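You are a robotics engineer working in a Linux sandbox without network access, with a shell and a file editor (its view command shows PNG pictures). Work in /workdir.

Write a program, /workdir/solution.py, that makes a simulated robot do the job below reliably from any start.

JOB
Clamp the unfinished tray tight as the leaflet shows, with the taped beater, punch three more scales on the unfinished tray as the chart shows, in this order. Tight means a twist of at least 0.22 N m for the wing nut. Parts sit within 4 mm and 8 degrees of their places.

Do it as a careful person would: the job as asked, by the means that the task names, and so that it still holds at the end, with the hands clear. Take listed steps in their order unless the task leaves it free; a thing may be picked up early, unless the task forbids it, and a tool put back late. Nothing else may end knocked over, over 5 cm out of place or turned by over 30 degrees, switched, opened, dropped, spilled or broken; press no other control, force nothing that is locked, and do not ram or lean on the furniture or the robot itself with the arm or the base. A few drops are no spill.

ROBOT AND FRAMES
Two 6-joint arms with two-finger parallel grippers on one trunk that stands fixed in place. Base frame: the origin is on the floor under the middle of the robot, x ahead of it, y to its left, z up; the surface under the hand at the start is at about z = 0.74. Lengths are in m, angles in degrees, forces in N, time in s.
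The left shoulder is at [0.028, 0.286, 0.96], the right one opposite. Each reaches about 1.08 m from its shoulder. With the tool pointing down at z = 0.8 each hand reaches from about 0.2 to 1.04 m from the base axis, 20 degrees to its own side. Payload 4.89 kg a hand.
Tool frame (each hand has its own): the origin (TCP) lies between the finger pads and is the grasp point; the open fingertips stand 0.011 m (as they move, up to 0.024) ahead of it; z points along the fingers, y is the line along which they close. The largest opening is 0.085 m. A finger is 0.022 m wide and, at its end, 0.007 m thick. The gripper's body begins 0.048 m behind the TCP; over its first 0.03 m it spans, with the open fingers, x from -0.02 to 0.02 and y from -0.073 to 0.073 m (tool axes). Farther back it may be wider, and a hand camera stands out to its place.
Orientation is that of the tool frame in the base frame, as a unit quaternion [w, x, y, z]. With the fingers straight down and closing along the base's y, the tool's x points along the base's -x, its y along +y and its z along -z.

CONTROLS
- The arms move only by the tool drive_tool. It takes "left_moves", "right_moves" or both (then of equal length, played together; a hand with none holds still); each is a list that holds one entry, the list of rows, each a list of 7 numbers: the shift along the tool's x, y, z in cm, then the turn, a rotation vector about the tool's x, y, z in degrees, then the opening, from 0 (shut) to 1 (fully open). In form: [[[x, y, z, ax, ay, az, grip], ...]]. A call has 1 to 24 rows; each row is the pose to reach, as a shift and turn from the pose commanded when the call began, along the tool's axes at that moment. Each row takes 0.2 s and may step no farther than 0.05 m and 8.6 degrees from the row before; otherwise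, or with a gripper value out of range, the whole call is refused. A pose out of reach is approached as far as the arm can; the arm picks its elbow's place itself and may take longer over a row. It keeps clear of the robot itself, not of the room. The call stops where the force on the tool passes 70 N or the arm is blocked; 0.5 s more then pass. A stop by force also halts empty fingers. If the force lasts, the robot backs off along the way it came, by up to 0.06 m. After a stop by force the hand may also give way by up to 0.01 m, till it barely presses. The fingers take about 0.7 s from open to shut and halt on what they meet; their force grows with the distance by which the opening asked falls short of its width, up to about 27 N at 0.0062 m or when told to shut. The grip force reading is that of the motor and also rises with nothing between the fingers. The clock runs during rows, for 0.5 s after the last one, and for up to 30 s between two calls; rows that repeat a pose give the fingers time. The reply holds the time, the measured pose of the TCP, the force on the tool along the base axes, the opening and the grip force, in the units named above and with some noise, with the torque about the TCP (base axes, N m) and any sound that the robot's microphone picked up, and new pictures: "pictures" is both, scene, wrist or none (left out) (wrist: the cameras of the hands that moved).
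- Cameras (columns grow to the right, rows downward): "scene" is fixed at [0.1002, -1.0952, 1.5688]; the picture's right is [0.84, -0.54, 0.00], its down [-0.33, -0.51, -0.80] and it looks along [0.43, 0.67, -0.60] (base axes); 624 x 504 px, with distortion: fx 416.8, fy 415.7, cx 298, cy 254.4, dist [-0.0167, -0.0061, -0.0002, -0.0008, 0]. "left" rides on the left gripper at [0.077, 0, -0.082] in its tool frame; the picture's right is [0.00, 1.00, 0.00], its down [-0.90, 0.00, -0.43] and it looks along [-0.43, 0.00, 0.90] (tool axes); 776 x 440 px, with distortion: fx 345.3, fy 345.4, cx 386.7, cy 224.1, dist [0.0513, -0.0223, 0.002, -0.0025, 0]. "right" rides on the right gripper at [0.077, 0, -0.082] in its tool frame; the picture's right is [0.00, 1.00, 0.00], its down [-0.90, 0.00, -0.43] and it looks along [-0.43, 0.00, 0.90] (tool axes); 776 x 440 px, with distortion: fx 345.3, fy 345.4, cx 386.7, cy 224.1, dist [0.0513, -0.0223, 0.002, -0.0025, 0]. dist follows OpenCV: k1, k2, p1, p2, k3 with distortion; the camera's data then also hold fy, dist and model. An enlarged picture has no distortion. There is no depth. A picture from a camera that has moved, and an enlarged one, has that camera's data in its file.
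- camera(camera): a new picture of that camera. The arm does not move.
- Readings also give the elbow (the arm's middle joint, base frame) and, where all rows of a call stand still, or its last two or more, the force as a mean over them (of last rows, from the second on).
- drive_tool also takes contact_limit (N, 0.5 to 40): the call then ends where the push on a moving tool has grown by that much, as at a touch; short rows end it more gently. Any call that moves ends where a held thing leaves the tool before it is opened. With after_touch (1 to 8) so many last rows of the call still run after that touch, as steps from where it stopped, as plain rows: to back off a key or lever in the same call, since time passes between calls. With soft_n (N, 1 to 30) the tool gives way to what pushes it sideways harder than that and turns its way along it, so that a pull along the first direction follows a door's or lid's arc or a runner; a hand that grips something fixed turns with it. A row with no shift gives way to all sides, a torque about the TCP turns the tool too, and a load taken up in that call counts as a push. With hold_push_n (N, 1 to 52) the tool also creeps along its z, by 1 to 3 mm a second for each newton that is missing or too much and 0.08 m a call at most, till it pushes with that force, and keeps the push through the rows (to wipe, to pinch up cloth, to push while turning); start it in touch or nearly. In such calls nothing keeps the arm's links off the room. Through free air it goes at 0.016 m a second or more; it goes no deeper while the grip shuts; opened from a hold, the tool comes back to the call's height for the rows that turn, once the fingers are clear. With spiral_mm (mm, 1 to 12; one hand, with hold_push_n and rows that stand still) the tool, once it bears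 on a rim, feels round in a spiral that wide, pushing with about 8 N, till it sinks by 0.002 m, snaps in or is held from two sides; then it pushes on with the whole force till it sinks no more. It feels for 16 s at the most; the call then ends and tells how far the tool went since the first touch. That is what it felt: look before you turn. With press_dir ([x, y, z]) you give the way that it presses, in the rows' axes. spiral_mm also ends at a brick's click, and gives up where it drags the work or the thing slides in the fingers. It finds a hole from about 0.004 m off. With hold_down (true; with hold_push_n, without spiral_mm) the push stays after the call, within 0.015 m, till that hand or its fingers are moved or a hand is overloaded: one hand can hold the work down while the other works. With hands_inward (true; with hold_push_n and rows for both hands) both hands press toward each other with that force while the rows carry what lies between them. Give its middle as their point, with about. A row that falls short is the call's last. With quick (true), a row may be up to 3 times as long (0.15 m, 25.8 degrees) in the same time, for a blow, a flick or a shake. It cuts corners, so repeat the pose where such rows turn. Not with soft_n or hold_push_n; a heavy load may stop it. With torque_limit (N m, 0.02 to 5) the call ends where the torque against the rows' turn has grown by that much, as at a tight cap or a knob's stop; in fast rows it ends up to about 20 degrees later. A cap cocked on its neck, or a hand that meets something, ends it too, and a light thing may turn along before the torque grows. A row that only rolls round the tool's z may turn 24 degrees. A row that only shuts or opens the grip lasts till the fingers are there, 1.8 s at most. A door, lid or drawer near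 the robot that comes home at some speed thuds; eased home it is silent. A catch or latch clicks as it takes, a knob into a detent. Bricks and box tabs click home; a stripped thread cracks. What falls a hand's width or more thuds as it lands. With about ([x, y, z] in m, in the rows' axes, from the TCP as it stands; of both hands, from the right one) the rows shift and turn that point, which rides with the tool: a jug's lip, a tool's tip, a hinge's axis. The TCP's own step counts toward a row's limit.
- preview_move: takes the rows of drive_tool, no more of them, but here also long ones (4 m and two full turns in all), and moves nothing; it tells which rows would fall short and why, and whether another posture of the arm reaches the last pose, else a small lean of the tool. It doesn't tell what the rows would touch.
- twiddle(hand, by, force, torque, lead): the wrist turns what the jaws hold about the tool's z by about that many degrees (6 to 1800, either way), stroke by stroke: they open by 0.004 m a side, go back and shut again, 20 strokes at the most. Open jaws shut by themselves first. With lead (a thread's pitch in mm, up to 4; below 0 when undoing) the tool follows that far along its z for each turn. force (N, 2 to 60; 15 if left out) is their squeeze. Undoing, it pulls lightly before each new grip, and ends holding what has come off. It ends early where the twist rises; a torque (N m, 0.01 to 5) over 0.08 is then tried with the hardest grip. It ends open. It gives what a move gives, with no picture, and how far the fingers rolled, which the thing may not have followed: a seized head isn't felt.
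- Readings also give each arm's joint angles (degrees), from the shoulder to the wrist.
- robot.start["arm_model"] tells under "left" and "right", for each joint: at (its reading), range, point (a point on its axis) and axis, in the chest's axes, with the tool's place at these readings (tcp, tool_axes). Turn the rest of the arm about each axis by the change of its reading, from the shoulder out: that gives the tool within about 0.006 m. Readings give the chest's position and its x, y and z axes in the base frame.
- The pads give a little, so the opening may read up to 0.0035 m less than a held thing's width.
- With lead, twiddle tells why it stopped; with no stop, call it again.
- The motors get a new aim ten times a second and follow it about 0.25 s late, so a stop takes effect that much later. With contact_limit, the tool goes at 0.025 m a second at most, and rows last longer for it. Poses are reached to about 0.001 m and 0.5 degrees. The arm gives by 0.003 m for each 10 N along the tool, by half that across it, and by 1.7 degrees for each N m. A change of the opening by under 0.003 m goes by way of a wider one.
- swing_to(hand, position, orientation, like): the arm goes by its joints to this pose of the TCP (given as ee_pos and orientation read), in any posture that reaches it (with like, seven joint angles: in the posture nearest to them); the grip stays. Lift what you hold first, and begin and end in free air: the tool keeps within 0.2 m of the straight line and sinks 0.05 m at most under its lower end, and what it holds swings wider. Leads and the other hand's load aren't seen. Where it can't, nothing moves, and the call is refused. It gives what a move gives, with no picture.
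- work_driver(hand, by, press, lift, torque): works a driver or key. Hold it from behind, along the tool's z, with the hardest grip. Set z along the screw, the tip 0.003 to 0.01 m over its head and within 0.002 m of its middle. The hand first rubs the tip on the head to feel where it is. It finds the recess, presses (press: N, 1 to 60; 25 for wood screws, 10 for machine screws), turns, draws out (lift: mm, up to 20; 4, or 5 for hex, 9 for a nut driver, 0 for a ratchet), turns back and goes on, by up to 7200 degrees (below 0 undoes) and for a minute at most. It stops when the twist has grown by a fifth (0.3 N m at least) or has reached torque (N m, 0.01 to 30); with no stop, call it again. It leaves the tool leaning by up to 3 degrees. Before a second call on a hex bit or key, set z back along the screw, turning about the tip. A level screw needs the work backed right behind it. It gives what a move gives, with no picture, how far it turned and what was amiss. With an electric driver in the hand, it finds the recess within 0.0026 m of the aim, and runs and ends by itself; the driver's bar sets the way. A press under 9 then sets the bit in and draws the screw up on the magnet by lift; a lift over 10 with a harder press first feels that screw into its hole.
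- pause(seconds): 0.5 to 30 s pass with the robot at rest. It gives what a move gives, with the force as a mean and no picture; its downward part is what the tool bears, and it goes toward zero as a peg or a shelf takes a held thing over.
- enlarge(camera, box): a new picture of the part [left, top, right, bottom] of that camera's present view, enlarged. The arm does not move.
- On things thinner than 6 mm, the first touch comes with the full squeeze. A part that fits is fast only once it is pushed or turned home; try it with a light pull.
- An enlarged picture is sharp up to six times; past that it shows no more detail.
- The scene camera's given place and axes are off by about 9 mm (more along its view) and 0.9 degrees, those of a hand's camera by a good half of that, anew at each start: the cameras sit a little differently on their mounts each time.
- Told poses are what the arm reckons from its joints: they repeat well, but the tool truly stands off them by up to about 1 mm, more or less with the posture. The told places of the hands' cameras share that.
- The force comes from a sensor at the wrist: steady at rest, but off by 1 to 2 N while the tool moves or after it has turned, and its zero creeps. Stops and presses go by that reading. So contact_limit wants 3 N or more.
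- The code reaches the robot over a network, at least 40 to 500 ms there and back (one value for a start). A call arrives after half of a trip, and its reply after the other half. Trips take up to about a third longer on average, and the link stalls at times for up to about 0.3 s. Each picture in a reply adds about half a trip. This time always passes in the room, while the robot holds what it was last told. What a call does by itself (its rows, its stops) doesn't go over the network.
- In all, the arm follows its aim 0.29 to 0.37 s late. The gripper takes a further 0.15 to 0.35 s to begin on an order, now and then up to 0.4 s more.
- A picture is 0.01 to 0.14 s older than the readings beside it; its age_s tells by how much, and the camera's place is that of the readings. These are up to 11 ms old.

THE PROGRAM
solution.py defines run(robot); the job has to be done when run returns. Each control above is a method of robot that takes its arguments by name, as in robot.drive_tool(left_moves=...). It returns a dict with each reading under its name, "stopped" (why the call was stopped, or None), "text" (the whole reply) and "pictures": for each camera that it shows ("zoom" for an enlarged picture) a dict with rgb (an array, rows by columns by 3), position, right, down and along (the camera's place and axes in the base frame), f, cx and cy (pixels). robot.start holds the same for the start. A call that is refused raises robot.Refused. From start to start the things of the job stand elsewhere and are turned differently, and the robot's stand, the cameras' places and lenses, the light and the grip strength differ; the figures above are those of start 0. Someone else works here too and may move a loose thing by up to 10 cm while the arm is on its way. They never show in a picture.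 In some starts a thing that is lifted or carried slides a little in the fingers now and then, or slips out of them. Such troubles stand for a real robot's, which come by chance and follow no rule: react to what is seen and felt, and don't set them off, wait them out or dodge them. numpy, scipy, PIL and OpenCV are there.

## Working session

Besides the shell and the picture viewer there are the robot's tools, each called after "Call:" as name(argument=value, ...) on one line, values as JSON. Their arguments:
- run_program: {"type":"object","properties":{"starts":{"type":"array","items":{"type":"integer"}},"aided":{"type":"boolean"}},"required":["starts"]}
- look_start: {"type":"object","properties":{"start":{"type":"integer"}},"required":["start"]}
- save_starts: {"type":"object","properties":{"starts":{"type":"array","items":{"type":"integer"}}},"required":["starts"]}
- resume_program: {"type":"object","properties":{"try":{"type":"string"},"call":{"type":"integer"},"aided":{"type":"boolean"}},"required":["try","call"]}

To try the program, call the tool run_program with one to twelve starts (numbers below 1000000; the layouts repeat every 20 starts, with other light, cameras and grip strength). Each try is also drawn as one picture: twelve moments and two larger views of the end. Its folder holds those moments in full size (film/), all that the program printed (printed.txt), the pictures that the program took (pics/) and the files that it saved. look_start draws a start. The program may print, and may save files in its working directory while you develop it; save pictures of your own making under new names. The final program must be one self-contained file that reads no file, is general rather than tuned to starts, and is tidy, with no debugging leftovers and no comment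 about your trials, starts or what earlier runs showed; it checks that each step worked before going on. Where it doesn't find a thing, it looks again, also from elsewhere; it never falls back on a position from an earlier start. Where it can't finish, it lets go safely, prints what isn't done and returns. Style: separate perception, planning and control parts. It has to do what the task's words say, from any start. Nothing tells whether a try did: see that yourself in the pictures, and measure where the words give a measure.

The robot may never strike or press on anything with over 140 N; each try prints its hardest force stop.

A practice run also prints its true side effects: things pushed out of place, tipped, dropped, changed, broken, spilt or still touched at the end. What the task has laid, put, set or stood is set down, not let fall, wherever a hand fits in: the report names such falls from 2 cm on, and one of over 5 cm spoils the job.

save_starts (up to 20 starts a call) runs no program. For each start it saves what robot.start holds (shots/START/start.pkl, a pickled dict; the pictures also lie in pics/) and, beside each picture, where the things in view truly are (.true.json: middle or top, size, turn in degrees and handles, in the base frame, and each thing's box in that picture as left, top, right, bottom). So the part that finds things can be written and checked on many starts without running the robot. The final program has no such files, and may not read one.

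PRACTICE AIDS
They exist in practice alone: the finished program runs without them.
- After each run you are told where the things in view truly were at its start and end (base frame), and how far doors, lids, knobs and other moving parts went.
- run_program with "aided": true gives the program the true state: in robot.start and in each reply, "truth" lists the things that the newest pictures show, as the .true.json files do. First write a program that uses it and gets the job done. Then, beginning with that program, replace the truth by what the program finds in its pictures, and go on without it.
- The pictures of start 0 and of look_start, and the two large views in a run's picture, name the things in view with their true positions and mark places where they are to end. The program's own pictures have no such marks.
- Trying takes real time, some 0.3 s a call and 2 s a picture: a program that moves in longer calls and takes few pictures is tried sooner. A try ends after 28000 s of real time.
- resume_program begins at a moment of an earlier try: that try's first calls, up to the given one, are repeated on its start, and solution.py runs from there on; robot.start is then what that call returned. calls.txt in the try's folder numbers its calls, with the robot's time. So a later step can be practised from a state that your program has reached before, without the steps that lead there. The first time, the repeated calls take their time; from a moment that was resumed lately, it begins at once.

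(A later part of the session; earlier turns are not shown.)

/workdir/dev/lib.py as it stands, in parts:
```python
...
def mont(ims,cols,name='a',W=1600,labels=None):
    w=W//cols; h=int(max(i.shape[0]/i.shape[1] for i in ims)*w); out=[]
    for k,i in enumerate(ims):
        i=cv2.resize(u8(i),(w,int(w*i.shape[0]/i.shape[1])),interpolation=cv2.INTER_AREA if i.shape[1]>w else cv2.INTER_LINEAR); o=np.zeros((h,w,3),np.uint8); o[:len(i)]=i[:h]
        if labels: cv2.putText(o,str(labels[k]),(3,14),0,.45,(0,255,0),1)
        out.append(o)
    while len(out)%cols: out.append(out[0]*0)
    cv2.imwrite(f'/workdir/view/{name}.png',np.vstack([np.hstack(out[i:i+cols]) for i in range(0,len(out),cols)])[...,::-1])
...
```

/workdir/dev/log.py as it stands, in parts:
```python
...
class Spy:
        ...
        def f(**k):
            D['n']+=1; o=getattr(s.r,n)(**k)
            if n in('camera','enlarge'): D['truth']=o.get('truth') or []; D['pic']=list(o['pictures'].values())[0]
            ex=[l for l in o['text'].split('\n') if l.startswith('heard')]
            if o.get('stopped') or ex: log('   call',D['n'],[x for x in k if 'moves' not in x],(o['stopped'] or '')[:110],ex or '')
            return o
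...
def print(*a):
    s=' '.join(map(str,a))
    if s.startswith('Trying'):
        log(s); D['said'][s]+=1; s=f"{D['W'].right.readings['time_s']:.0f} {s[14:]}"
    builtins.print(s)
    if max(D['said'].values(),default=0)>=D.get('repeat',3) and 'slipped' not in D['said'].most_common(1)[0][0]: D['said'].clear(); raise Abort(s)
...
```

Call:
run_program(starts=[28,35], aided=true)

```text
start 28: the program ran to its end; ended at 1182 s after 405 calls; force stops 0; side effects: none; picture: runs/041_start28/film.png
truly, at the start (base frame, m): ring pad middle [0.694, -0.155, 0.747], turned -172.0 degrees; unfinished tray middle [0.729, -0.612, 0.761], turned -92.0 degrees; clamp strap middle [0.304, -0.046, 0.746], turned -41.0 degrees; clamp strap middle [0.349, -0.402, 0.746], turned -36.0 degrees; wing nut middle [0.294, 0.052, 0.753], turned 45.0 degrees; wing nut middle [0.454, -0.404, 0.753], turned 147.0 degrees; taped beater middle [0.524, 0.15, 0.755], turned -8.0 degrees; orange punch middle [0.639, 0.03, 0.796], turned 0.0 degrees; clamping leaflet middle [0.914, -0.184, 0.873], turned -90.0 degrees
truly, at the end (base frame, m): ring pad middle [0.455, -0.13, 0.777], turned -174.0 degrees; unfinished tray middle [0.455, -0.132, 0.805], turned -92.0 degrees; clamp strap middle [0.456, 0.049, 0.832], turned 90.0 degrees; clamp strap middle [0.455, -0.309, 0.832], turned -90.0 degrees; wing nut middle [0.455, 0.049, 0.853], turned -68.0 degrees; wing nut middle [0.455, -0.309, 0.858], turned -147.0 degrees; taped beater middle [0.524, 0.15, 0.755], turned -8.0 degrees; orange punch middle [0.639, 0.03, 0.796], turned 0.0 degrees
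truly, parts that move: light switch rocker turns from -7 (shut) to 7 (open) degrees: 7 at the start, 7 to 7 on the way, 7 at the end
119 the pad slipped out of the fingers.
148 the pad is no longer where it was.
EXC persist Trouble('it did not work in several tries')
1182.1 end calls 405 cpu 58

start 35: the program ran to its end; ended at 542 s after 203 calls; force stops 0; side effects: none; picture: runs/041_start35/film.png
truly, at the start (base frame, m): ring pad middle [0.724, -0.178, 0.747], turned -34.0 degrees; unfinished tray middle [0.606, -0.655, 0.761], turned 80.0 degrees; clamp strap middle [0.353, 0.012, 0.746], turned 111.0 degrees; clamp strap middle [0.366, -0.42, 0.746], turned -88.0 degrees; wing nut middle [0.34, -0.217, 0.753], turned 131.0 degrees; wing nut middle [0.346, -0.301, 0.753], turned 109.0 degrees; taped beater middle [0.535, 0.146, 0.755], turned 4.0 degrees; orange punch middle [0.689, 0.03, 0.796], turned 0.0 degrees
truly, at the end (base frame, m): ring pad middle [0.505, -0.129, 0.777], turned -32.0 degrees; unfinished tray middle [0.502, -0.13, 0.805], turned -89.0 degrees; clamp strap middle [0.505, 0.048, 0.832], turned 90.0 degrees; clamp strap middle [0.506, -0.309, 0.832], turned -90.0 degrees; wing nut middle [0.342, -0.156, 0.753], turned 129.0 degrees; wing nut middle [0.346, -0.301, 0.753], turned 109.0 degrees; taped beater middle [0.535, 0.146, 0.755], turned 4.0 degrees
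512 the fingers did not close on the nut as they should.
538 there is no way to take the nut.
541 there is no way to take the nut.
541 there is no way to take the nut.
 541.3 ABORT
 541.3 end calls 203 cpu 47
```

```bash
cd /workdir; grep -v "   call" runs/041_start28/log.txt | sed -n '/confirm.*tray/,$p' | cut -c1-135 | head -95
```

```text
 230.4  confirm 94 tray 1.21 (729.2,-612.7,740.0 y-92.2 t0.0) err[ 0.2 -0.7  0. ] yaw-0.2 tilt 0.0/0 
 235.4   touch False left [-0.1  0.6 -0.2] F [-0.3  0.3  0.3]
 237.9 take 97 tray (686.2,-480.3,768.9 y-162.2 t122.8) w 0.0064 cost 0 
 259.0   touch True left [0.2 0.6 3.2] F [-0.1 -0.8 -2.4]
 272.7  inspect 109 tray 1.17 (456.1,-134.4,784.0 y-91.6 t0.0) err[ 1.1 -0.4  0. ] yaw0.4 tilt 0.0/0 
 272.7 put 109 (455.8,-130.4,784.0 y-90.1 t0.0) 
 282.6   touch False left [-0.4 -1.   0.4] F [-1.4 -1.3 -1. ]
 293.6   touch False left [0.9 0.2 0.1] F [ 1.  -0.8 -0.3]
 305.0  inspect 121 tray 1.29 (456.3,-133.4,784.0 y-91.6 t0.0) err[ 1.3 -0.4  0. ] yaw0.4 tilt 0.0/0 
 315.2   touch False left [-0.2  0.2  0.2] F [-1.2 -1.1 -0.4]
 326.2   touch False left [ 0.2  0.3 -0. ] F [ 1.1 -0.5 -0.7]
 336.8  inspect 133 tray 1.26 (456.3,-132.9,784.0 y-91.6 t0.0) err[ 1.3 -0.9  0. ] yaw0.4 tilt 0.0/0 
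 346.4   touch False left [ 0.2 -0.1  0.1] F [-0.5 -0.7 -0.7]
 357.5   touch False left [-0.1  0.   0.3] F [-0.1  0.  -0.3]
 368.5  inspect 145 tray 1.32 (456.4,-132.5,784.0 y-91.7 t0.0) err[ 1.4 -0.5  0. ] yaw0.3 tilt 0.0/0 
 377.9   touch False left [ 0.6 -0.4 -0. ] F [-0.5 -1.5 -0.7]
 388.9   touch False left [-0.   0.1  0.3] F [ 0.8 -0.1 -0.8]
 399.9  inspect 157 tray 1.31 (456.2,-132.6,784.0 y-91.7 t0.0) err[ 1.2 -0.6  0. ] yaw0.3 tilt 0.0/0 
 410.2   touch False left [ 0.  0. -0.] F [-1.   0.  -0.5]
 421.1   touch False left [ 0.1 -0.4 -0. ] F [ 0.2 -0.5 -0.4]
 432.0  inspect 169 tray 1.23 (456.3,-132.7,784.0 y-91.7 t0.0) err[ 1.3 -0.7  0. ] yaw0.3 tilt 0.0/0 
 442.1   touch False left [ 0.4 -0.7  0.4] F [-1.   0.7 -0.1]
 453.1   touch False left [-0.4 -0.1 -0.2] F [ 1.2 -2.4 -0.2]
 464.1  inspect 181 tray 1.22 (456.0,-132.4,784.0 y-91.7 t0.0) err[ 1.  -0.4  0. ] yaw0.3 tilt 0.0/0 
 464.1 == checkpoint lay_tray 181
 469.9  confirm 183 strap 0.88 (702.1,-139.6,740.0 y0.2 t0.0) err[ 1.1 -0.6  0. ] yaw0.2 tilt 0.0/0 
 474.8   touch False left [0.9 0.1 0.4] F [-0.1 -1.   0. ]
 476.5 take 186 strap (702.9,-139.4,766.8 y-179.5 t179.6) w 0.024 cost 0 
 484.4  load 190 strap slid [-0.1  0.1  0. ] 0.0 err[ 0.7 -0.2 -0.3] yaw0.1 tilt 0.2/0
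 491.3   touch True left [ 0.9 -0.2  6.7] F [-0.1  0.   1.1]
 494.8  confirm 195 strap 0.74 (456.6,48.2,827.0 y89.6 t0.0) err[ 0.6 -0.8  1. ] yaw-0.4 tilt 0.0/0 
 494.8 put 195 (456.0,48.6,827.0 y89.9 t0.0) 
 503.2  confirm 198 strap 0.87 (349.7,-402.8,740.0 y143.6 t0.0) err[ 0.7 -0.8  0. ] yaw-0.4 tilt 0.0/0 
 508.1   touch False left [ 0.1  0.2 -0.3] F [-0.7 -0.4  0.3]
 509.6 take 201 strap (352.7,-404.8,767.9 y143.8 t170.0) w 0.024 cost 0 
 515.6  load 204 strap slid [ 2.5 -0.2  0.5] 0.9 err[ 0.4  2.  -0.5] yaw-0.2 tilt 1.1/0
 519.8   touch True left [ 0.4  0.  40.5] F [ 0.1 -0.1  1. ]
 530.1   touch True left [0.  0.  6.2] F [ 0.5 -0.4  1.1]
 533.6  confirm 211 strap 0.66 (455.4,-310.2,827.0 y90.0 t0.0) err[ 0.4 -1.2  1. ] yaw0.0 tilt 0.0/0 
 533.6 put 211 (455.6,-309.3,827.0 y89.9 t0.0) 
 540.4  confirm 214 nut 0.91 (294.6,52.0,740.0 y45.1 t0.0) err[ 0.6 -0.   0.2] yaw0.1 tilt 0.0/0 
 545.4   touch False left [-0.3  0.3  0.2] F [0.1 0.1 0.2]
 547.8 take 217 nut (294.3,52.3,768.0 y135.1 t179.8) w 0.0452 cost 0 
 554.3  load 220 nut slid [-1.6 -0.2  0. ] 0.0 err[ 2.9  0.9 -2.2] yaw-0.1 tilt 0.3/0
 559.3   touch True left [ 1.   0.8 15. ] F [ 2.5  2.5 -1. ]
 568.9   touch True left [0.  0.  3.4] F [ 0.  -0.2  0.2]
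 572.4  confirm 227 nut 0.90 (455.7,48.9,845.5 y119.7 t0.0) err[ 0.7 -0.1  0.8] yaw-0.3 tilt 0.0/0 
 572.4 put 227 (456.0,48.6,845.5 y119.9 t0.0) 
 581.6  confirm 231 nut 0.89 (454.1,-404.7,740.0 y146.7 t0.0) err[ 0.1 -0.7  0.2] yaw-0.3 tilt 0.0/0 
 586.5   touch False left [ 0.1 -0.3  0. ] F [-0.3 -0.2  0.2]
 588.9 take 234 nut (454.2,-404.9,767.9 y56.8 t179.9) w 0.0452 cost 0 
 597.9  load 238 nut slid [0.1 0.1 0. ] 0.0 err[ 0.  -1.1  0.1] yaw0.3 tilt 0.1/0
 603.3   touch True left [-1.  -0.4  7.8] F [ 0.8 -0.1 -0.3]
 606.8  confirm 243 nut 0.88 (455.5,-309.3,845.5 y-90.5 t0.0) err[ 0.5 -0.3  0.8] yaw-0.5 tilt 0.0/0 
 606.8 put 243 (455.6,-309.3,845.5 y-90.1 t0.0) 
 606.8 == checkpoint start_nuts 243
 616.3   touch False left [ 0.3 -0.1 -0.4] F [-0.2  0.6 -0.1]
 616.3  nut 247 84.8241281042292 err[ 0.4 -0.2  0.8] yaw-0.4 tilt 0.0/0
 620.4   roll 153.4 w 0.0452 F [-0.5 -1.5  2.2] T [ 0.24 -0.09  0.05]
 623.6 run_down 251 True -15.4
 632.6   touch False left [0.5 0.  0. ] F [0.2 0.2 0.3]
 632.6  nut 255 88.97916150140396 err[ 0.4 -0.2  0.8] yaw-0.4 tilt 0.0/0
 636.9   roll 122.1 w 0.0452 F [-0.5 -1.6  3.1] T [ 0.22 -0.06  0.05]
 640.1 run_down 259 True -15.4
 649.0   touch False left [-0.1  0.1  0.4] F [-0.3  0.8  0. ]
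 649.0  nut 263 29.24050391000997 err[0.4 0.5 0.6] yaw0.0 tilt 0.0/0
 652.6   roll 124.7 w 0.0452 F [-0.2 -1.2  3.8] T [0.14 0.05 0.08]
 659.8   roll -143.4 w 0.0452 F [-1.3 -0.7  2.7] T [ 0.13 -0.11  0.06]
 663.2 run_down 269 True -15.8
 672.0   touch False left [0.  0.1 0.1] F [ 0.5  0.3 -0.4]
 672.0  nut 273 112.07464757135116 err[0.5 0.1 0.1] yaw-0.1 tilt 0.0/0
 679.3   roll -106.7 w 0.0284 F [-0.2 -0.5  0.7] T [0.08 0.   0.06]
 685.0   roll -130.7 w 0.0284 F [ 0.2 -0.6  0.1] T [0.09 0.03 0.04]
 690.8   roll -154.8 w 0.0284 F [0.1 0.5 1.8] T [-0.06  0.01  0.06]
 696.5   roll -178.7 w 0.0284 F [-0.5 -1.3  0.3] T [ 0.21 -0.07  0.09]
 702.2   roll 157.3 w 0.0284 F [-0.2 -0.1  2.1] T [ 0.03 -0.02  0.06]
 708.0   roll 133.2 w 0.0284 F [-0.6 -0.8  0.8] T [ 0.12 -0.1   0.07]
 713.7   roll 109.2 w 0.0284 F [-0.3 -0.1  1.5] T [ 0.01 -0.03  0.08]
 719.4   roll 85.4 w 0.0284 F [0.  0.2 0.5] T [ 0.   -0.01  0.06]
 725.2   roll 61.1 w 0.0284 F [ 0.  -0.6 -0.2] T [0.12 0.   0.07]
 729.1 tighten 286 False
 742.1   touch False left [0.3 0.3 0.7] F [ 0.2 -0.4  0.1]
 742.1  nut 291 89.49787046144652 err[ 0.8 -0.1  1.1] yaw0.3 tilt 0.0/0
 749.4   roll -129.9 w 0.0284 F [-0.1 -1.   1. ] T [ 0.15 -0.01  0.06]
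 755.1   roll -153.7 w 0.0284 F [-0.5  0.   0. ] T [ 0.03 -0.06  0.07]
 760.9   roll -177.9 w 0.0284 F [-0.7 -0.7  2. ] T [ 0.1  -0.09  0.05]
 766.6   roll 158.2 w 0.0284 F [-0.7 -0.3  0.9] T [ 0.07 -0.1   0.08]
 772.4   roll 134.1 w 0.0288 F [ 0.3 -0.5  1.2] T [0.1  0.04 0.06]
 778.1   roll 110.1 w 0.0288 F [0.1 0.2 0.8] T [-0.02  0.01  0.06]
 783.8   roll 86.2 w 0.0288 F [ 0.6 -0.8  0.7] T [0.13 0.09 0.07]
 789.6   roll 62.0 w 0.0288 F [-0.6 -0.5  0.3] T [ 0.07 -0.09  0.06]
 793.7 tighten 303 False
 806.9   touch False left [-0.1 -0.2 -0.1] F [-1.2 -0.6  0. ]
 806.9  nut 308 90.5941225305393 err[ 0.7 -0.4  2.1] yaw0.4 tilt 0.0/0
 814.2   roll -128.3 w 0.0284 F [-1.8  0.3  0.7] T [-0.09  0.03  0.07]
```

```bash
cd /workdir; grep -v "   call" runs/041_start35/log.txt | sed -n '/confirm.*tray/,$p' | grep -v "strap\|put" | cut -c1-135 | head -95
```

```text
 149.3  confirm 51 tray 1.15 (606.7,-654.5,740.0 y80.3 t0.0) err[0.7 0.5 0. ] yaw0.3 tilt 0.0/0 
 154.8   touch False left [-0.3  0.3  0.2] F [ 0.1  0.1 -1.5]
 157.5 take 54 tray (516.0,-548.3,769.2 y40.8 t123.0) w 0.0056 cost 0 
 187.0   touch True left [ 0.5 -0.2  4.9] F [-0.1 -0.2 -2.8]
 203.4  inspect 68 tray 1.15 (501.4,-130.1,784.0 y-88.3 t0.0) err[ 0.4 -0.1  0. ] yaw0.7 tilt 0.0/0 
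 215.0   touch False left [-0.4  0.  -0.1] F [-1.5  0.9  1. ]
 226.7   touch False left [-0.5 -0.5 -0. ] F [-1.3 -1.2  0.4]
 239.5  inspect 80 tray 1.12 (502.4,-129.6,784.0 y-88.1 t0.0) err[0.4 0.4 0. ] yaw0.9 tilt 0.0/0 
 250.7   touch False left [-0.4  0.3 -0.2] F [-0.7  0.   0.5]
 262.2   touch False left [ 0.7 -0.4 -0.5] F [-2.2 -0.1 -0.5]
 274.9  inspect 92 tray 1.18 (502.8,-129.2,784.0 y-88.0 t0.0) err[0.8 0.8 0. ] yaw1.0 tilt 0.0/0 
 286.2   touch False left [-0.1  0.3 -0. ] F [ 0.3  0.6 -1.5]
 297.8   touch False left [-0.5  0.2 -0.2] F [ 0.6  1.  -0.1]
 310.7  inspect 104 tray 1.22 (502.9,-129.3,784.0 y-88.0 t0.0) err[0.9 0.7 0. ] yaw1.0 tilt 0.0/0 
 321.7   touch False left [-0.   0.1 -0.2] F [-0.3  1.5  0.6]
 333.2   touch False left [-0.  -0.1 -0.6] F [-0.5 -1.4  0.5]
 346.3  inspect 116 tray 1.19 (503.3,-129.3,784.0 y-88.1 t0.0) err[1.3 0.7 0. ] yaw0.9 tilt 0.0/0 
 346.3 == checkpoint lay_tray 116
 360.8   touch False left [0.5 0.3 0.2] F [-0.4 -0.5 -0.3]
 375.9   touch True left [0.3 0.2 6.4] F [0.3 0.6 1. ]
 397.2   touch False left [ 0.6 -0.3 -0.1] F [ 0.6  0.2 -0.8]
 413.0   touch True left [-0.7 -0.6  7. ] F [0.3 0.9 0.5]
 425.0   touch False left [0.1 0.1 0.6] F [-0.1  0.2  0.3]
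 438.7   touch True left [-0.8 -0.2  6.2] F [ 0.7 -0.6 -0.2]
 450.9   touch False left [ 0.3  0.6 -0.3] F [-0.3 -0.3 -0.2]
 464.1   touch True left [0.4 0.  6.4] F [ 0.4 -0.8 -0.5]
 476.0   touch False left [ 0.   0.4 -0.2] F [-0.1 -1.2  0.8]
 489.4   touch True left [ 0.5 -0.4  8.1] F [-0.1  1.3  0.3]
 502.5  confirm 187 nut 0.91 (340.5,-216.7,740.0 y-49.1 t0.0) err[0.5 0.3 0.2] yaw-0.1 tilt 0.0/0 
 507.9   touch False left [ 0.6  0.4 -0.2] F [ 0.1  0.5 -0.1]
 512.0 take 191 nut (340.1,-216.8,767.6 y-139.3 t170.0) w 0.064 cost 0 !the fingers did not close on the nut as they should
 512.0 Trying again: the fingers did not close on the nut as they should.
 537.9  inspect 202 nut 0.91 (342.8,-156.1,740.0 y129.4 t0.0) err[ 0.8 -0.1  0.2] yaw0.4 tilt 0.0/0 
 537.9 search 202 nut (342.8,-156.1,740.0 y129.4 t0.0) err[ 0.8 -0.1  0.2] yaw0.4 tilt 0.0/0 
 537.9 Trying again: there is no way to take the nut.
 541.3 Trying again: there is no way to take the nut.
 541.3 Trying again: there is no way to take the nut.
 541.3 == checkpoint start_nuts 203
 541.3 ABORT
 541.3 end calls 203 cpu 47
```

```bash
cd /workdir; ls runs/041_start35/film | head -20; python - <<'EOF'
import pickle
s=pickle.load(open('/workdir/shots/0/start.pkl','rb')); m=s['arm_model']['right']; print(m['range']); print(m['point'])
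EOF
```

```text
00_0s.png
01_31s.png
02_47s.png
03_102s.png
04_125s.png
05_164s.png
06_198s.png
07_253s.png
08_306s.png
09_380s.png
10_451s.png
11_542s.png
[[-170.0, 170.0], [-95.0, 112.0], [0.0, 0.0], [2.0, 164.0], [-66.0, 273.0], [-170.0, 170.0], [-175.0, 175.0]]
[[0.06, -0.42, 0.0], [0.0874, -0.2848, 0.0], [0.0874, -0.2848, 0.0], [0.1334, -0.4278, 0.4186], [0.5127, -0.5047, 0.3559], [0.5379, -0.3802, 0.3559], [0.6359, -0.4001, 0.2559]]
```

View /workdir/runs/041_start35/film.png

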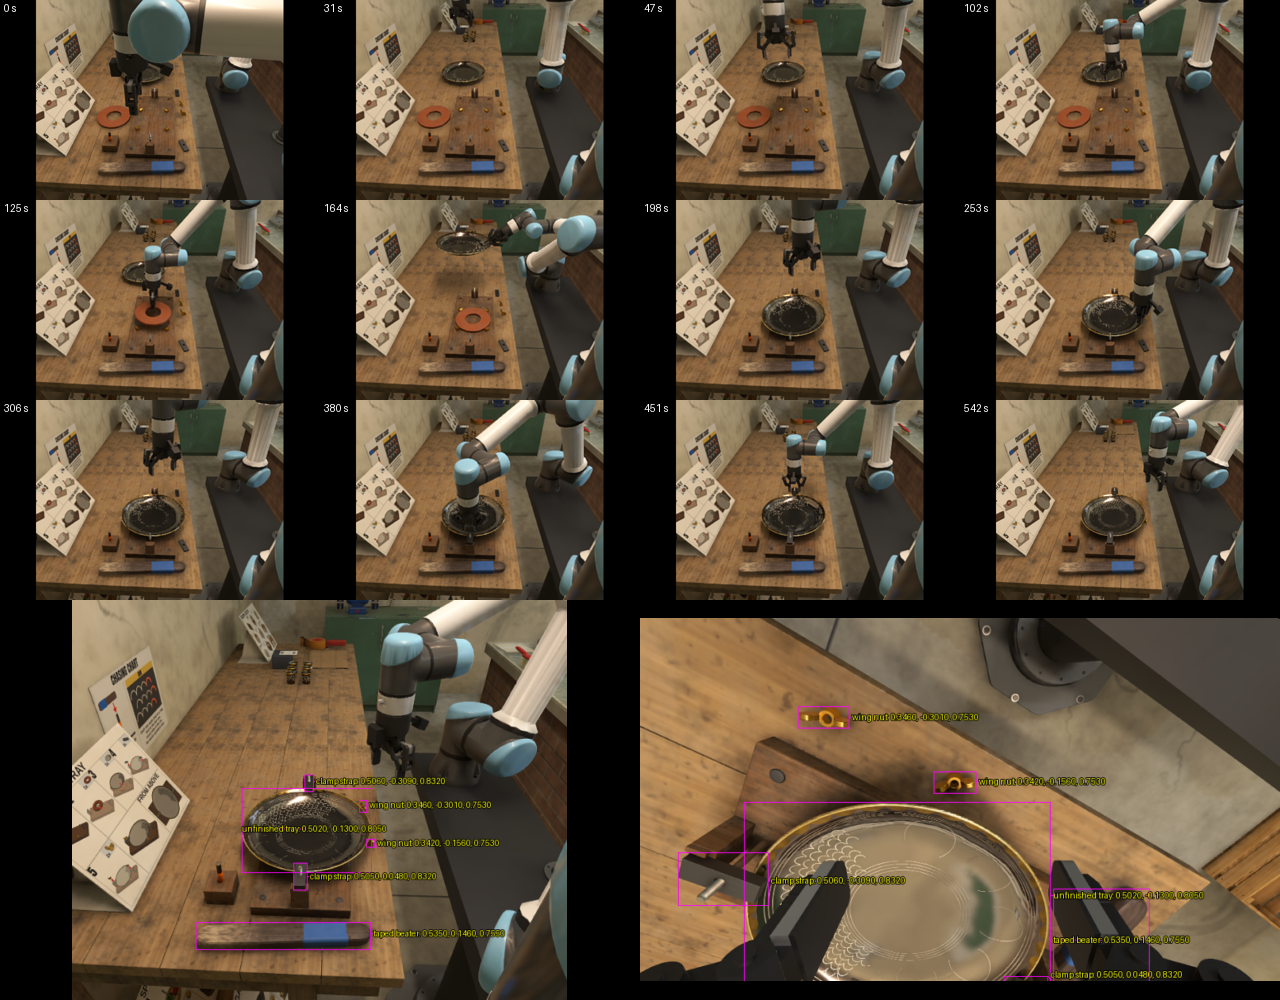

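```bash
cd /workdir; ls view; ls runs | cut -d_ -f1 | uniq | head -8 | tr '\n' ' '; for r in runs/00[1-4]*; do echo $r; ls $r $r/pics | tr '\n' ' ' | cut -c1-400; echo; done
```

```text
a.png
b.png
c.png
o.png
scenes0.png
scenes1.png
scenes2.png
scenes3.png
002 003 004 005 006 007 008 009 runs/002_start4
runs/002_start4: calls.txt film film.png pics printed.txt solution.py  runs/002_start4/pics: 000_left.json 000_left.png 000_right.json 000_right.png 000_scene.json 000_scene.png 001_zoom.json 001_zoom.png 002_zoom.json 002_zoom.png 003_zoom.json 003_zoom.png 

runs/003_start8
runs/003_start8: calls.txt film film.png pics printed.txt solution.py  runs/003_start8/pics: 000_left.json 000_left.png 000_right.json 000_right.png 000_scene.json 000_scene.png 002_right.json 002_right.png 003_zoom.json 003_zoom.png 004_zoom.json 004_zoom.png 005_zoom.json 005_zoom.png 006_zoom.json 006_zoom.png 007_zoom.json 007_zoom.png 008_zoom.json 008_zoom.png 009_zoom.json 009_zoom.png 010_

runs/004_start0
runs/004_start0: calls.txt film film.png pics printed.txt solution.py  runs/004_start0/pics: 000_left.json 000_left.png 000_right.json 000_right.png 000_scene.json 000_scene.png 002_right.json 002_right.png 003_zoom.json 003_zoom.png 005_right.json 005_right.png 006_zoom.json 006_zoom.png 

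runs/004_start1
runs/004_start1: calls.txt film film.png pics printed.txt solution.py  runs/004_start1/pics: 000_left.json 000_left.png 000_right.json 000_right.png 000_scene.json 000_scene.png 002_right.json 002_right.png 003_zoom.json 003_zoom.png 006_right.json 006_right.png 007_zoom.json 007_zoom.png 

runs/004_start2
runs/004_start2: calls.txt film film.png pics printed.txt solution.py  runs/004_start2/pics: 000_left.json 000_left.png 000_right.json 000_right.png 000_scene.json 000_scene.png 002_right.json 002_right.png 003_zoom.json 003_zoom.png 006_right.json 006_right.png 007_zoom.json 007_zoom.png 

runs/004_start3
runs/004_start3: calls.txt film film.png pics printed.txt solution.py  runs/004_start3/pics: 000_left.json 000_left.png 000_right.json 000_right.png 000_scene.json 000_scene.png 002_right.json 002_right.png 003_zoom.json 003_zoom.png 006_right.json 006_right.png 007_zoom.json 007_zoom.png 

runs/004_start5
runs/004_start5: calls.txt film film.png pics printed.txt solution.py  runs/004_start5/pics: 000_left.json 000_left.png 000_right.json 000_right.png 000_scene.json 000_scene.png 002_right.json 002_right.png 003_zoom.json 003_zoom.png 006_right.json 006_right.png 007_zoom.json 007_zoom.png 

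runs/004_start8
runs/004_start8: calls.txt film film.png pics printed.txt solution.py  runs/004_start8/pics: 000_left.json 000_left.png 000_right.json 000_right.png 000_scene.json 000_scene.png 002_right.json 002_right.png 003_zoom.json 003_zoom.png 006_right.json 006_right.png 007_zoom.json 007_zoom.png 
```

```bash
cd /workdir/dev; cat > t7.py <<'EOF'
from lib import *
fs=sorted(glob.glob('/workdir/runs/004_start*/pics/003_zoom.png'))
mont([cv2.imread(f)[...,::-1] for f in fs],3,labels=[f[14:25] for f in fs])
EOF
python t7.py
```

```text
(no output)
```

View /workdir/view/a.png

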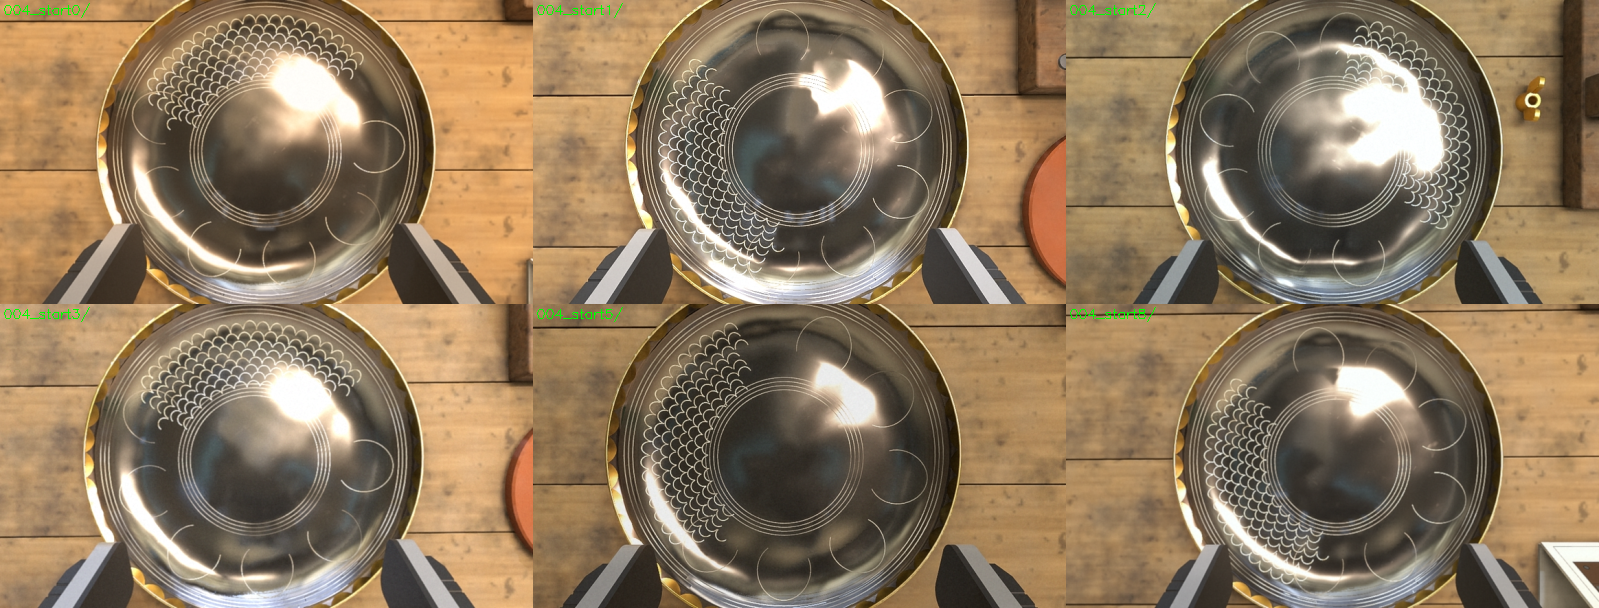

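```bash
cd /workdir/dev; cat > t7.py <<'EOF'
from lib import *
fs=sorted(glob.glob('/workdir/runs/002_start*/pics/*_zoom.png'))+sorted(glob.glob('/workdir/runs/003_start*/pics/*_zoom.png'))[:9]
mont([cv2.imread(f)[...,::-1] for f in fs],6,labels=[f[14:18]+f[-12:] for f in fs],W=1200)
EOF
python t7.py
```

```text
(no output)
```

View /workdir/view/a.png

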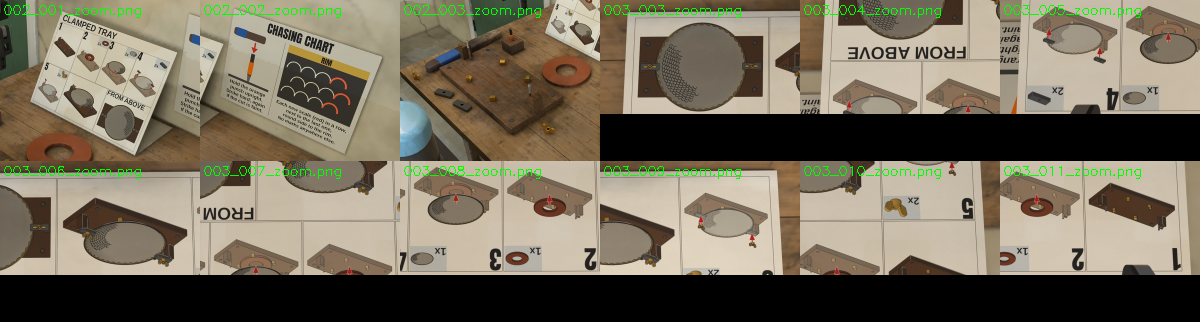

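View /workdir/runs/002_start4/pics/002_zoom.png

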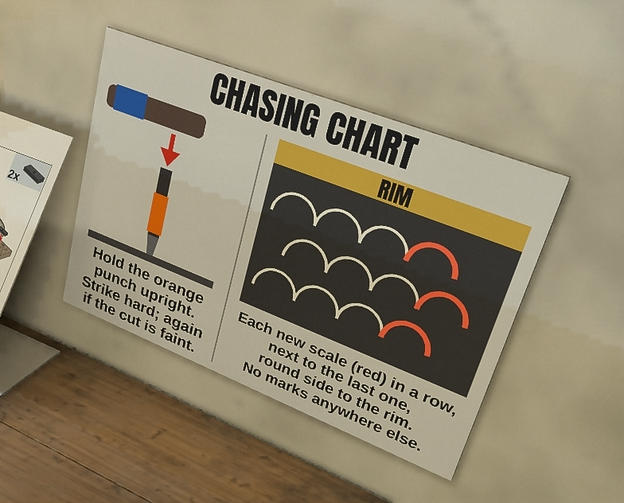

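```bash
cd /workdir; cat dev/pun0.py | head -30; python - <<'EOF'
import pickle,glob
for f in sorted(glob.glob('/workdir/runs/01[5-9]_*/*.pkl')+glob.glob('/workdir/runs/02[0-2]_*/*.pkl')):
    try: print(f[14:],list(pickle.load(open(f,'rb')).keys()))
    except Exception as e: print(f,e)
EOF
```

```text
def at(h,P,back=0): R=att(h,55); return P-R[:,2]*(.012+back),R
def setup(robot):
    g=Rig(robot); L=Arm(g,'left'); A=Arm(g,'right')
    L.move([.35,.55,1.1],DOWN)
    c,y=np.array([.524,.15,0]),-8; gp=c+hd(y)*.015
    A.grip=.9; A.move(gp+Z*1.0,att(y)); A.move(gp+Z*.765,step=.02,hold=1); A.jaw(0)
    A.move(gp+Z*1.0,step=.02)
    A.move([.55,-.45,1.0],att(140),step=.03,astep=5); g.truth('beater',cam='right')
    P=np.array([.640,.03,.808])
    L.grip=.4; p,R=at(-45,P,.05); L.move(p+Z*.1,R); L.move(p,R); L.move(*at(-45,P),step=.01,hold=1); L.jaw(0)
    L.play([at(h,P+Z*.004) for h in np.linspace(-45,-90,10)]+[at(-90,P+Z*.001)]); L.jaw(.03)
    L.play([at(h,P) for h in np.linspace(-90,-45,8)]); L.jaw(0)
    L.move(L.p+Z*.05,step=.01); L.move(L.p+Z*.1)
    B=np.array([.455,-.131,0]); az=-131.6; T=B+hd(az)*.091+Z*.7973
    L.move(*at(az,T+Z*.16)); L.move(*at(az,T+Z*.09),hold=1); L.say('hover'); g.truth('punch','tray',cam='left')
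    return g,L,A,B
def level(A):
    p=np.array([.62,-.5,.98]); A.move(p,att(140)); p[2]=.85; A.move(p); p[2]=.7645; A.move(p,step=.015,hold=1); p[2]=.98; A.move(p)
def swing(A,p,yaw,path):
    # path: (height of TCP over contact, head-up pitch deg)
    ps=[(p+Z*h,att(yaw,a)) for h,a in path]
    A.move(*ps[0],hold=1); A.raw(A.rows(ps[1:]),quick=True)
015_start8/o.pkl ['pre', 'held', 'own', 'own1', 's30', 's75', 's120', 'whole', 'end', 'end2']
016_start8/o.pkl ['block', 'hover', 'hover4', 'sc']
017_start8/o.pkl ['block', 'hover', 'hover4', 'sc']
018_start8/o.pkl ['m0', 'm1', 'm2', 'm3']
019_start8/o.pkl ['m0', 'm1', 'm2', 'm3']
020_start8/o.pkl ['m0', 'm1', 'm2', 'm3']
021_start8/o.pkl ['m0', 'm1', 'm2']
022_start8/o.pkl ['contact', 'm0', 'm1', 'm2', 'top']
```

```bash
cd /workdir/dev; cat > t7.py <<'EOF'
from lib import *
a=pickle.load(open('../runs/015_start8/o.pkl','rb')); b=pickle.load(open('../runs/017_start8/o.pkl','rb')); c=pickle.load(open('../runs/022_start8/o.pkl','rb'))
mont([a[k]['rgb'] for k in('s30','s75')]+[b[k]['rgb'] for k in('block','hover','hover4')]+[c['contact']['rgb']],3)
EOF
python t7.py
```

```text
(no output)
```

View /workdir/view/a.png

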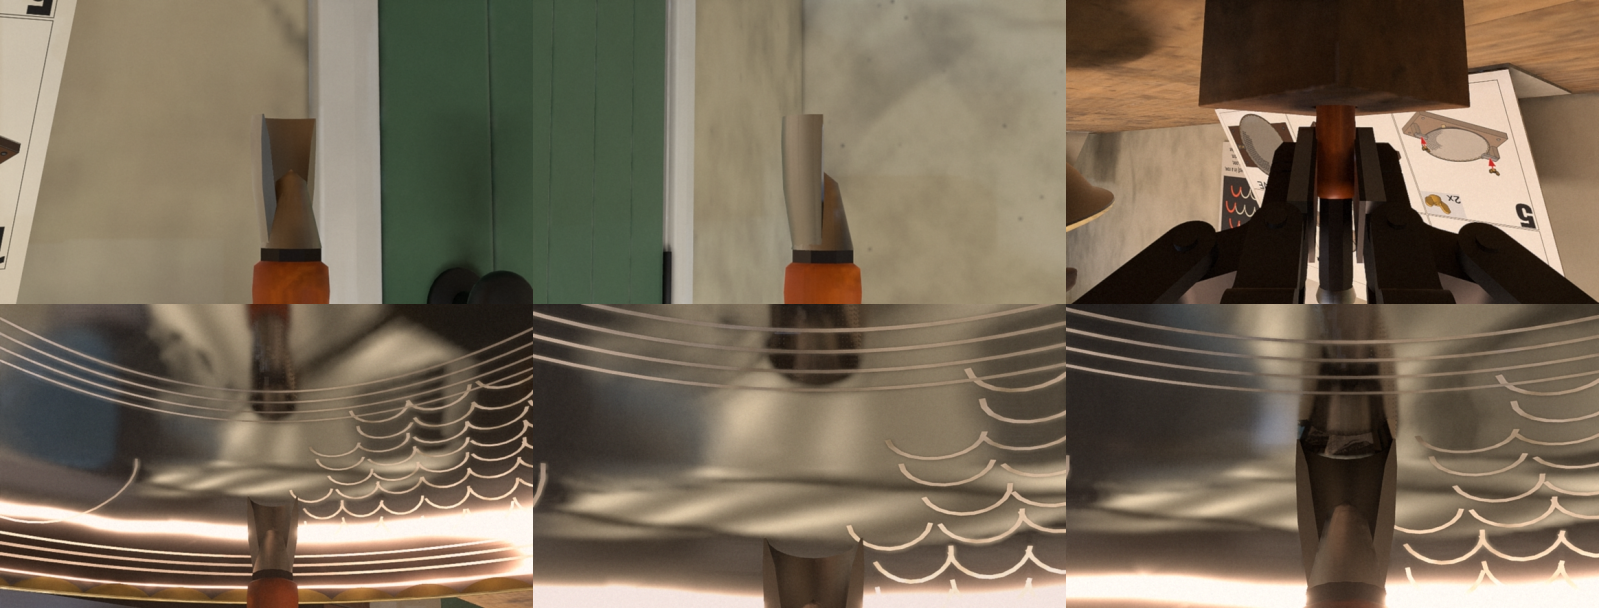

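```bash
cd /workdir; tail -32 runs/036_start28/solution.py 2>/dev/null || ls runs | grep 036; cat runs/036_start{28,48,68,88}/printed.txt | cut -c1-200
```

```text
036_start8cat: runs/036_start28/printed.txt: No such file or directory
cat: runs/036_start48/printed.txt: No such file or directory
cat: runs/036_start68/printed.txt: No such file or directory
cat: runs/036_start88/printed.txt: No such file or directory
```

```bash
cd /workdir; sed -n '/^def run(/,$p' runs/036_start8/solution.py; cat runs/036_start8/printed.txt | cut -c1-200
```

```text
def run(robot):
    g=Rig(robot); L=Arm(g,'left'); A=Arm(g,'right'); L.move([.35,.55,1.1],DOWN)
    take_beater(g,A,-.02); take_punch(g,L); d=.1
    for k,(ov,pitch,N) in enumerate([(.085,0,1),(.1,0,1),(.09,22,1),(.085,0,3),(.09,22,2),(.07,0,4)]):
        T=place(g,L,[.4-.015*(k%3),-.18+.012*(k//3)])
        for n in range(N):
            q=T+[0,.002,.121]
            A.move(q+[0,0,.14],DOWN); A.move(q+[.1,0,.1]); A.move(q+[.1,0,0],step=.025); A.move(q+[.1,0,.04]); A.move(q+[-d,0,.1],hold=1)
            (c,y,t),=tr(g,'beater','right'); (q,_,tp),=tr(g,'punch','left')
            if L.w<.005 or A.w<.04: return
            p=A.p+np.r_[q[:2],q[2]+.048+.015]-(c+hd(y)*(-.02+d))
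            ps=[(p+Z*(h-ov),att(0,(h-ov)/.148*pitch,0)) for h in(.295,.148,0,.147)]
            A.move(*ps[0],step=.03,hold=1); t0=g.last['time_s']; st=A.raw(A.rows(ps[1:]),quick=True); dt=g.last['time_s']-t0
            if st: print(st[:120])
            A.move(p+Z*.1,DOWN)
            print((ov,pitch),round(dt,1),t,tp,p,tr(g,'beater','right'),tr(g,'punch','left'),L.F)
        see(g,L,T,f'{ov} {pitch} {N}')
(0.085, 0) 1.6 0 4 [ 0.3013 -0.1785  0.9164] [([0.316, -0.179, 1.019], 0.0, 30)] [([0.401, -0.178, 0.843], -90.0, 4)] [ 0.  -0.4  4.1]
stopped in row 3 (right hand): the force on the tool passed its limit at 70 N (the readings are from after the stop); th
(0.1, 0) 1.5 1 4 [ 0.2829 -0.1775  0.9187] [([0.3, -0.176, 1.026], 0.0, 25)] [([0.386, -0.177, 0.843], -90.0, 5)] [-0.5  0.3  0.4]
(0.09, 22) 1.6 5 5 [ 0.2694 -0.179   0.9056] [([0.29, -0.179, 1.012], 0.0, 14)] [([0.37, -0.178, 0.843], -90.0, 5)] [0.2 0.1 3.7]
(0.085, 0) 1.6 6 5 [ 0.2998 -0.1663  0.9037] [([0.315, -0.166, 1.016], 0.0, 34)] [([0.4, -0.166, 0.843], -90.0, 5)] [-0.2 -0.3  3. ]
(0.085, 0) 1.6 3 5 [ 0.2982 -0.1663  0.9113] [([0.316, -0.166, 1.019], 0.0, 28)] [([0.4, -0.165, 0.843], -90.0, 5)] [-0.4  0.4  4.1]
(0.085, 0) 1.5 1 5 [ 0.2956 -0.1651  0.9158] [([0.316, -0.165, 1.018], 0.0, 23)] [([0.4, -0.165, 0.843], -90.0, 6)] [ 0.2 -0.1  3.5]
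(0.09, 22) 2.6 6 6 [ 0.2769 -0.1672  0.9197] [([0.3, -0.167, 1.015], 0.0, 15)] [([0.386, -0.166, 0.843], -90.0, 6)] [-0.2  0.1  4.1]
(0.09, 22) 1.5 1 6 [ 0.2794 -0.1666  0.9203] [([0.302, -0.166, 1.02], 0.0, 26)] [([0.386, -0.166, 0.842], -90.0, 6)] [-0.6  0.5  3.7]
(0.07, 0) 1.6 4 6 [ 0.2641 -0.1678  0.9255] [([0.29, -0.168, 1.015], 0.0, 17)] [([0.371, -0.166, 0.843], -90.0, 6)] [-0.4 -0.1  3.5]
(0.07, 0) 1.6 3 6 [ 0.2642 -0.1674  0.9259] [([0.291, -0.167, 1.016], 0.0, 16)] [([0.37, -0.167, 0.842], -90.0, 6)] [-0.7  0.4  4.2]
(0.07, 0) 1.6 4 6 [ 0.2623 -0.1677  0.925 ] [([0.289, -0.167, 1.015], 0.0, 17)] [([0.37, -0.166, 0.842], -90.0, 7)] [-0.1  0.2  4. ]
(0.07, 0) 1.6 5 7 [ 0.2618 -0.1675  0.9264] [([0.29, -0.167, 1.009], 0.0, 11)] [([0.37, -0.166, 0.842], -90.0, 7)] [-0.5  0.5  4.7]
```

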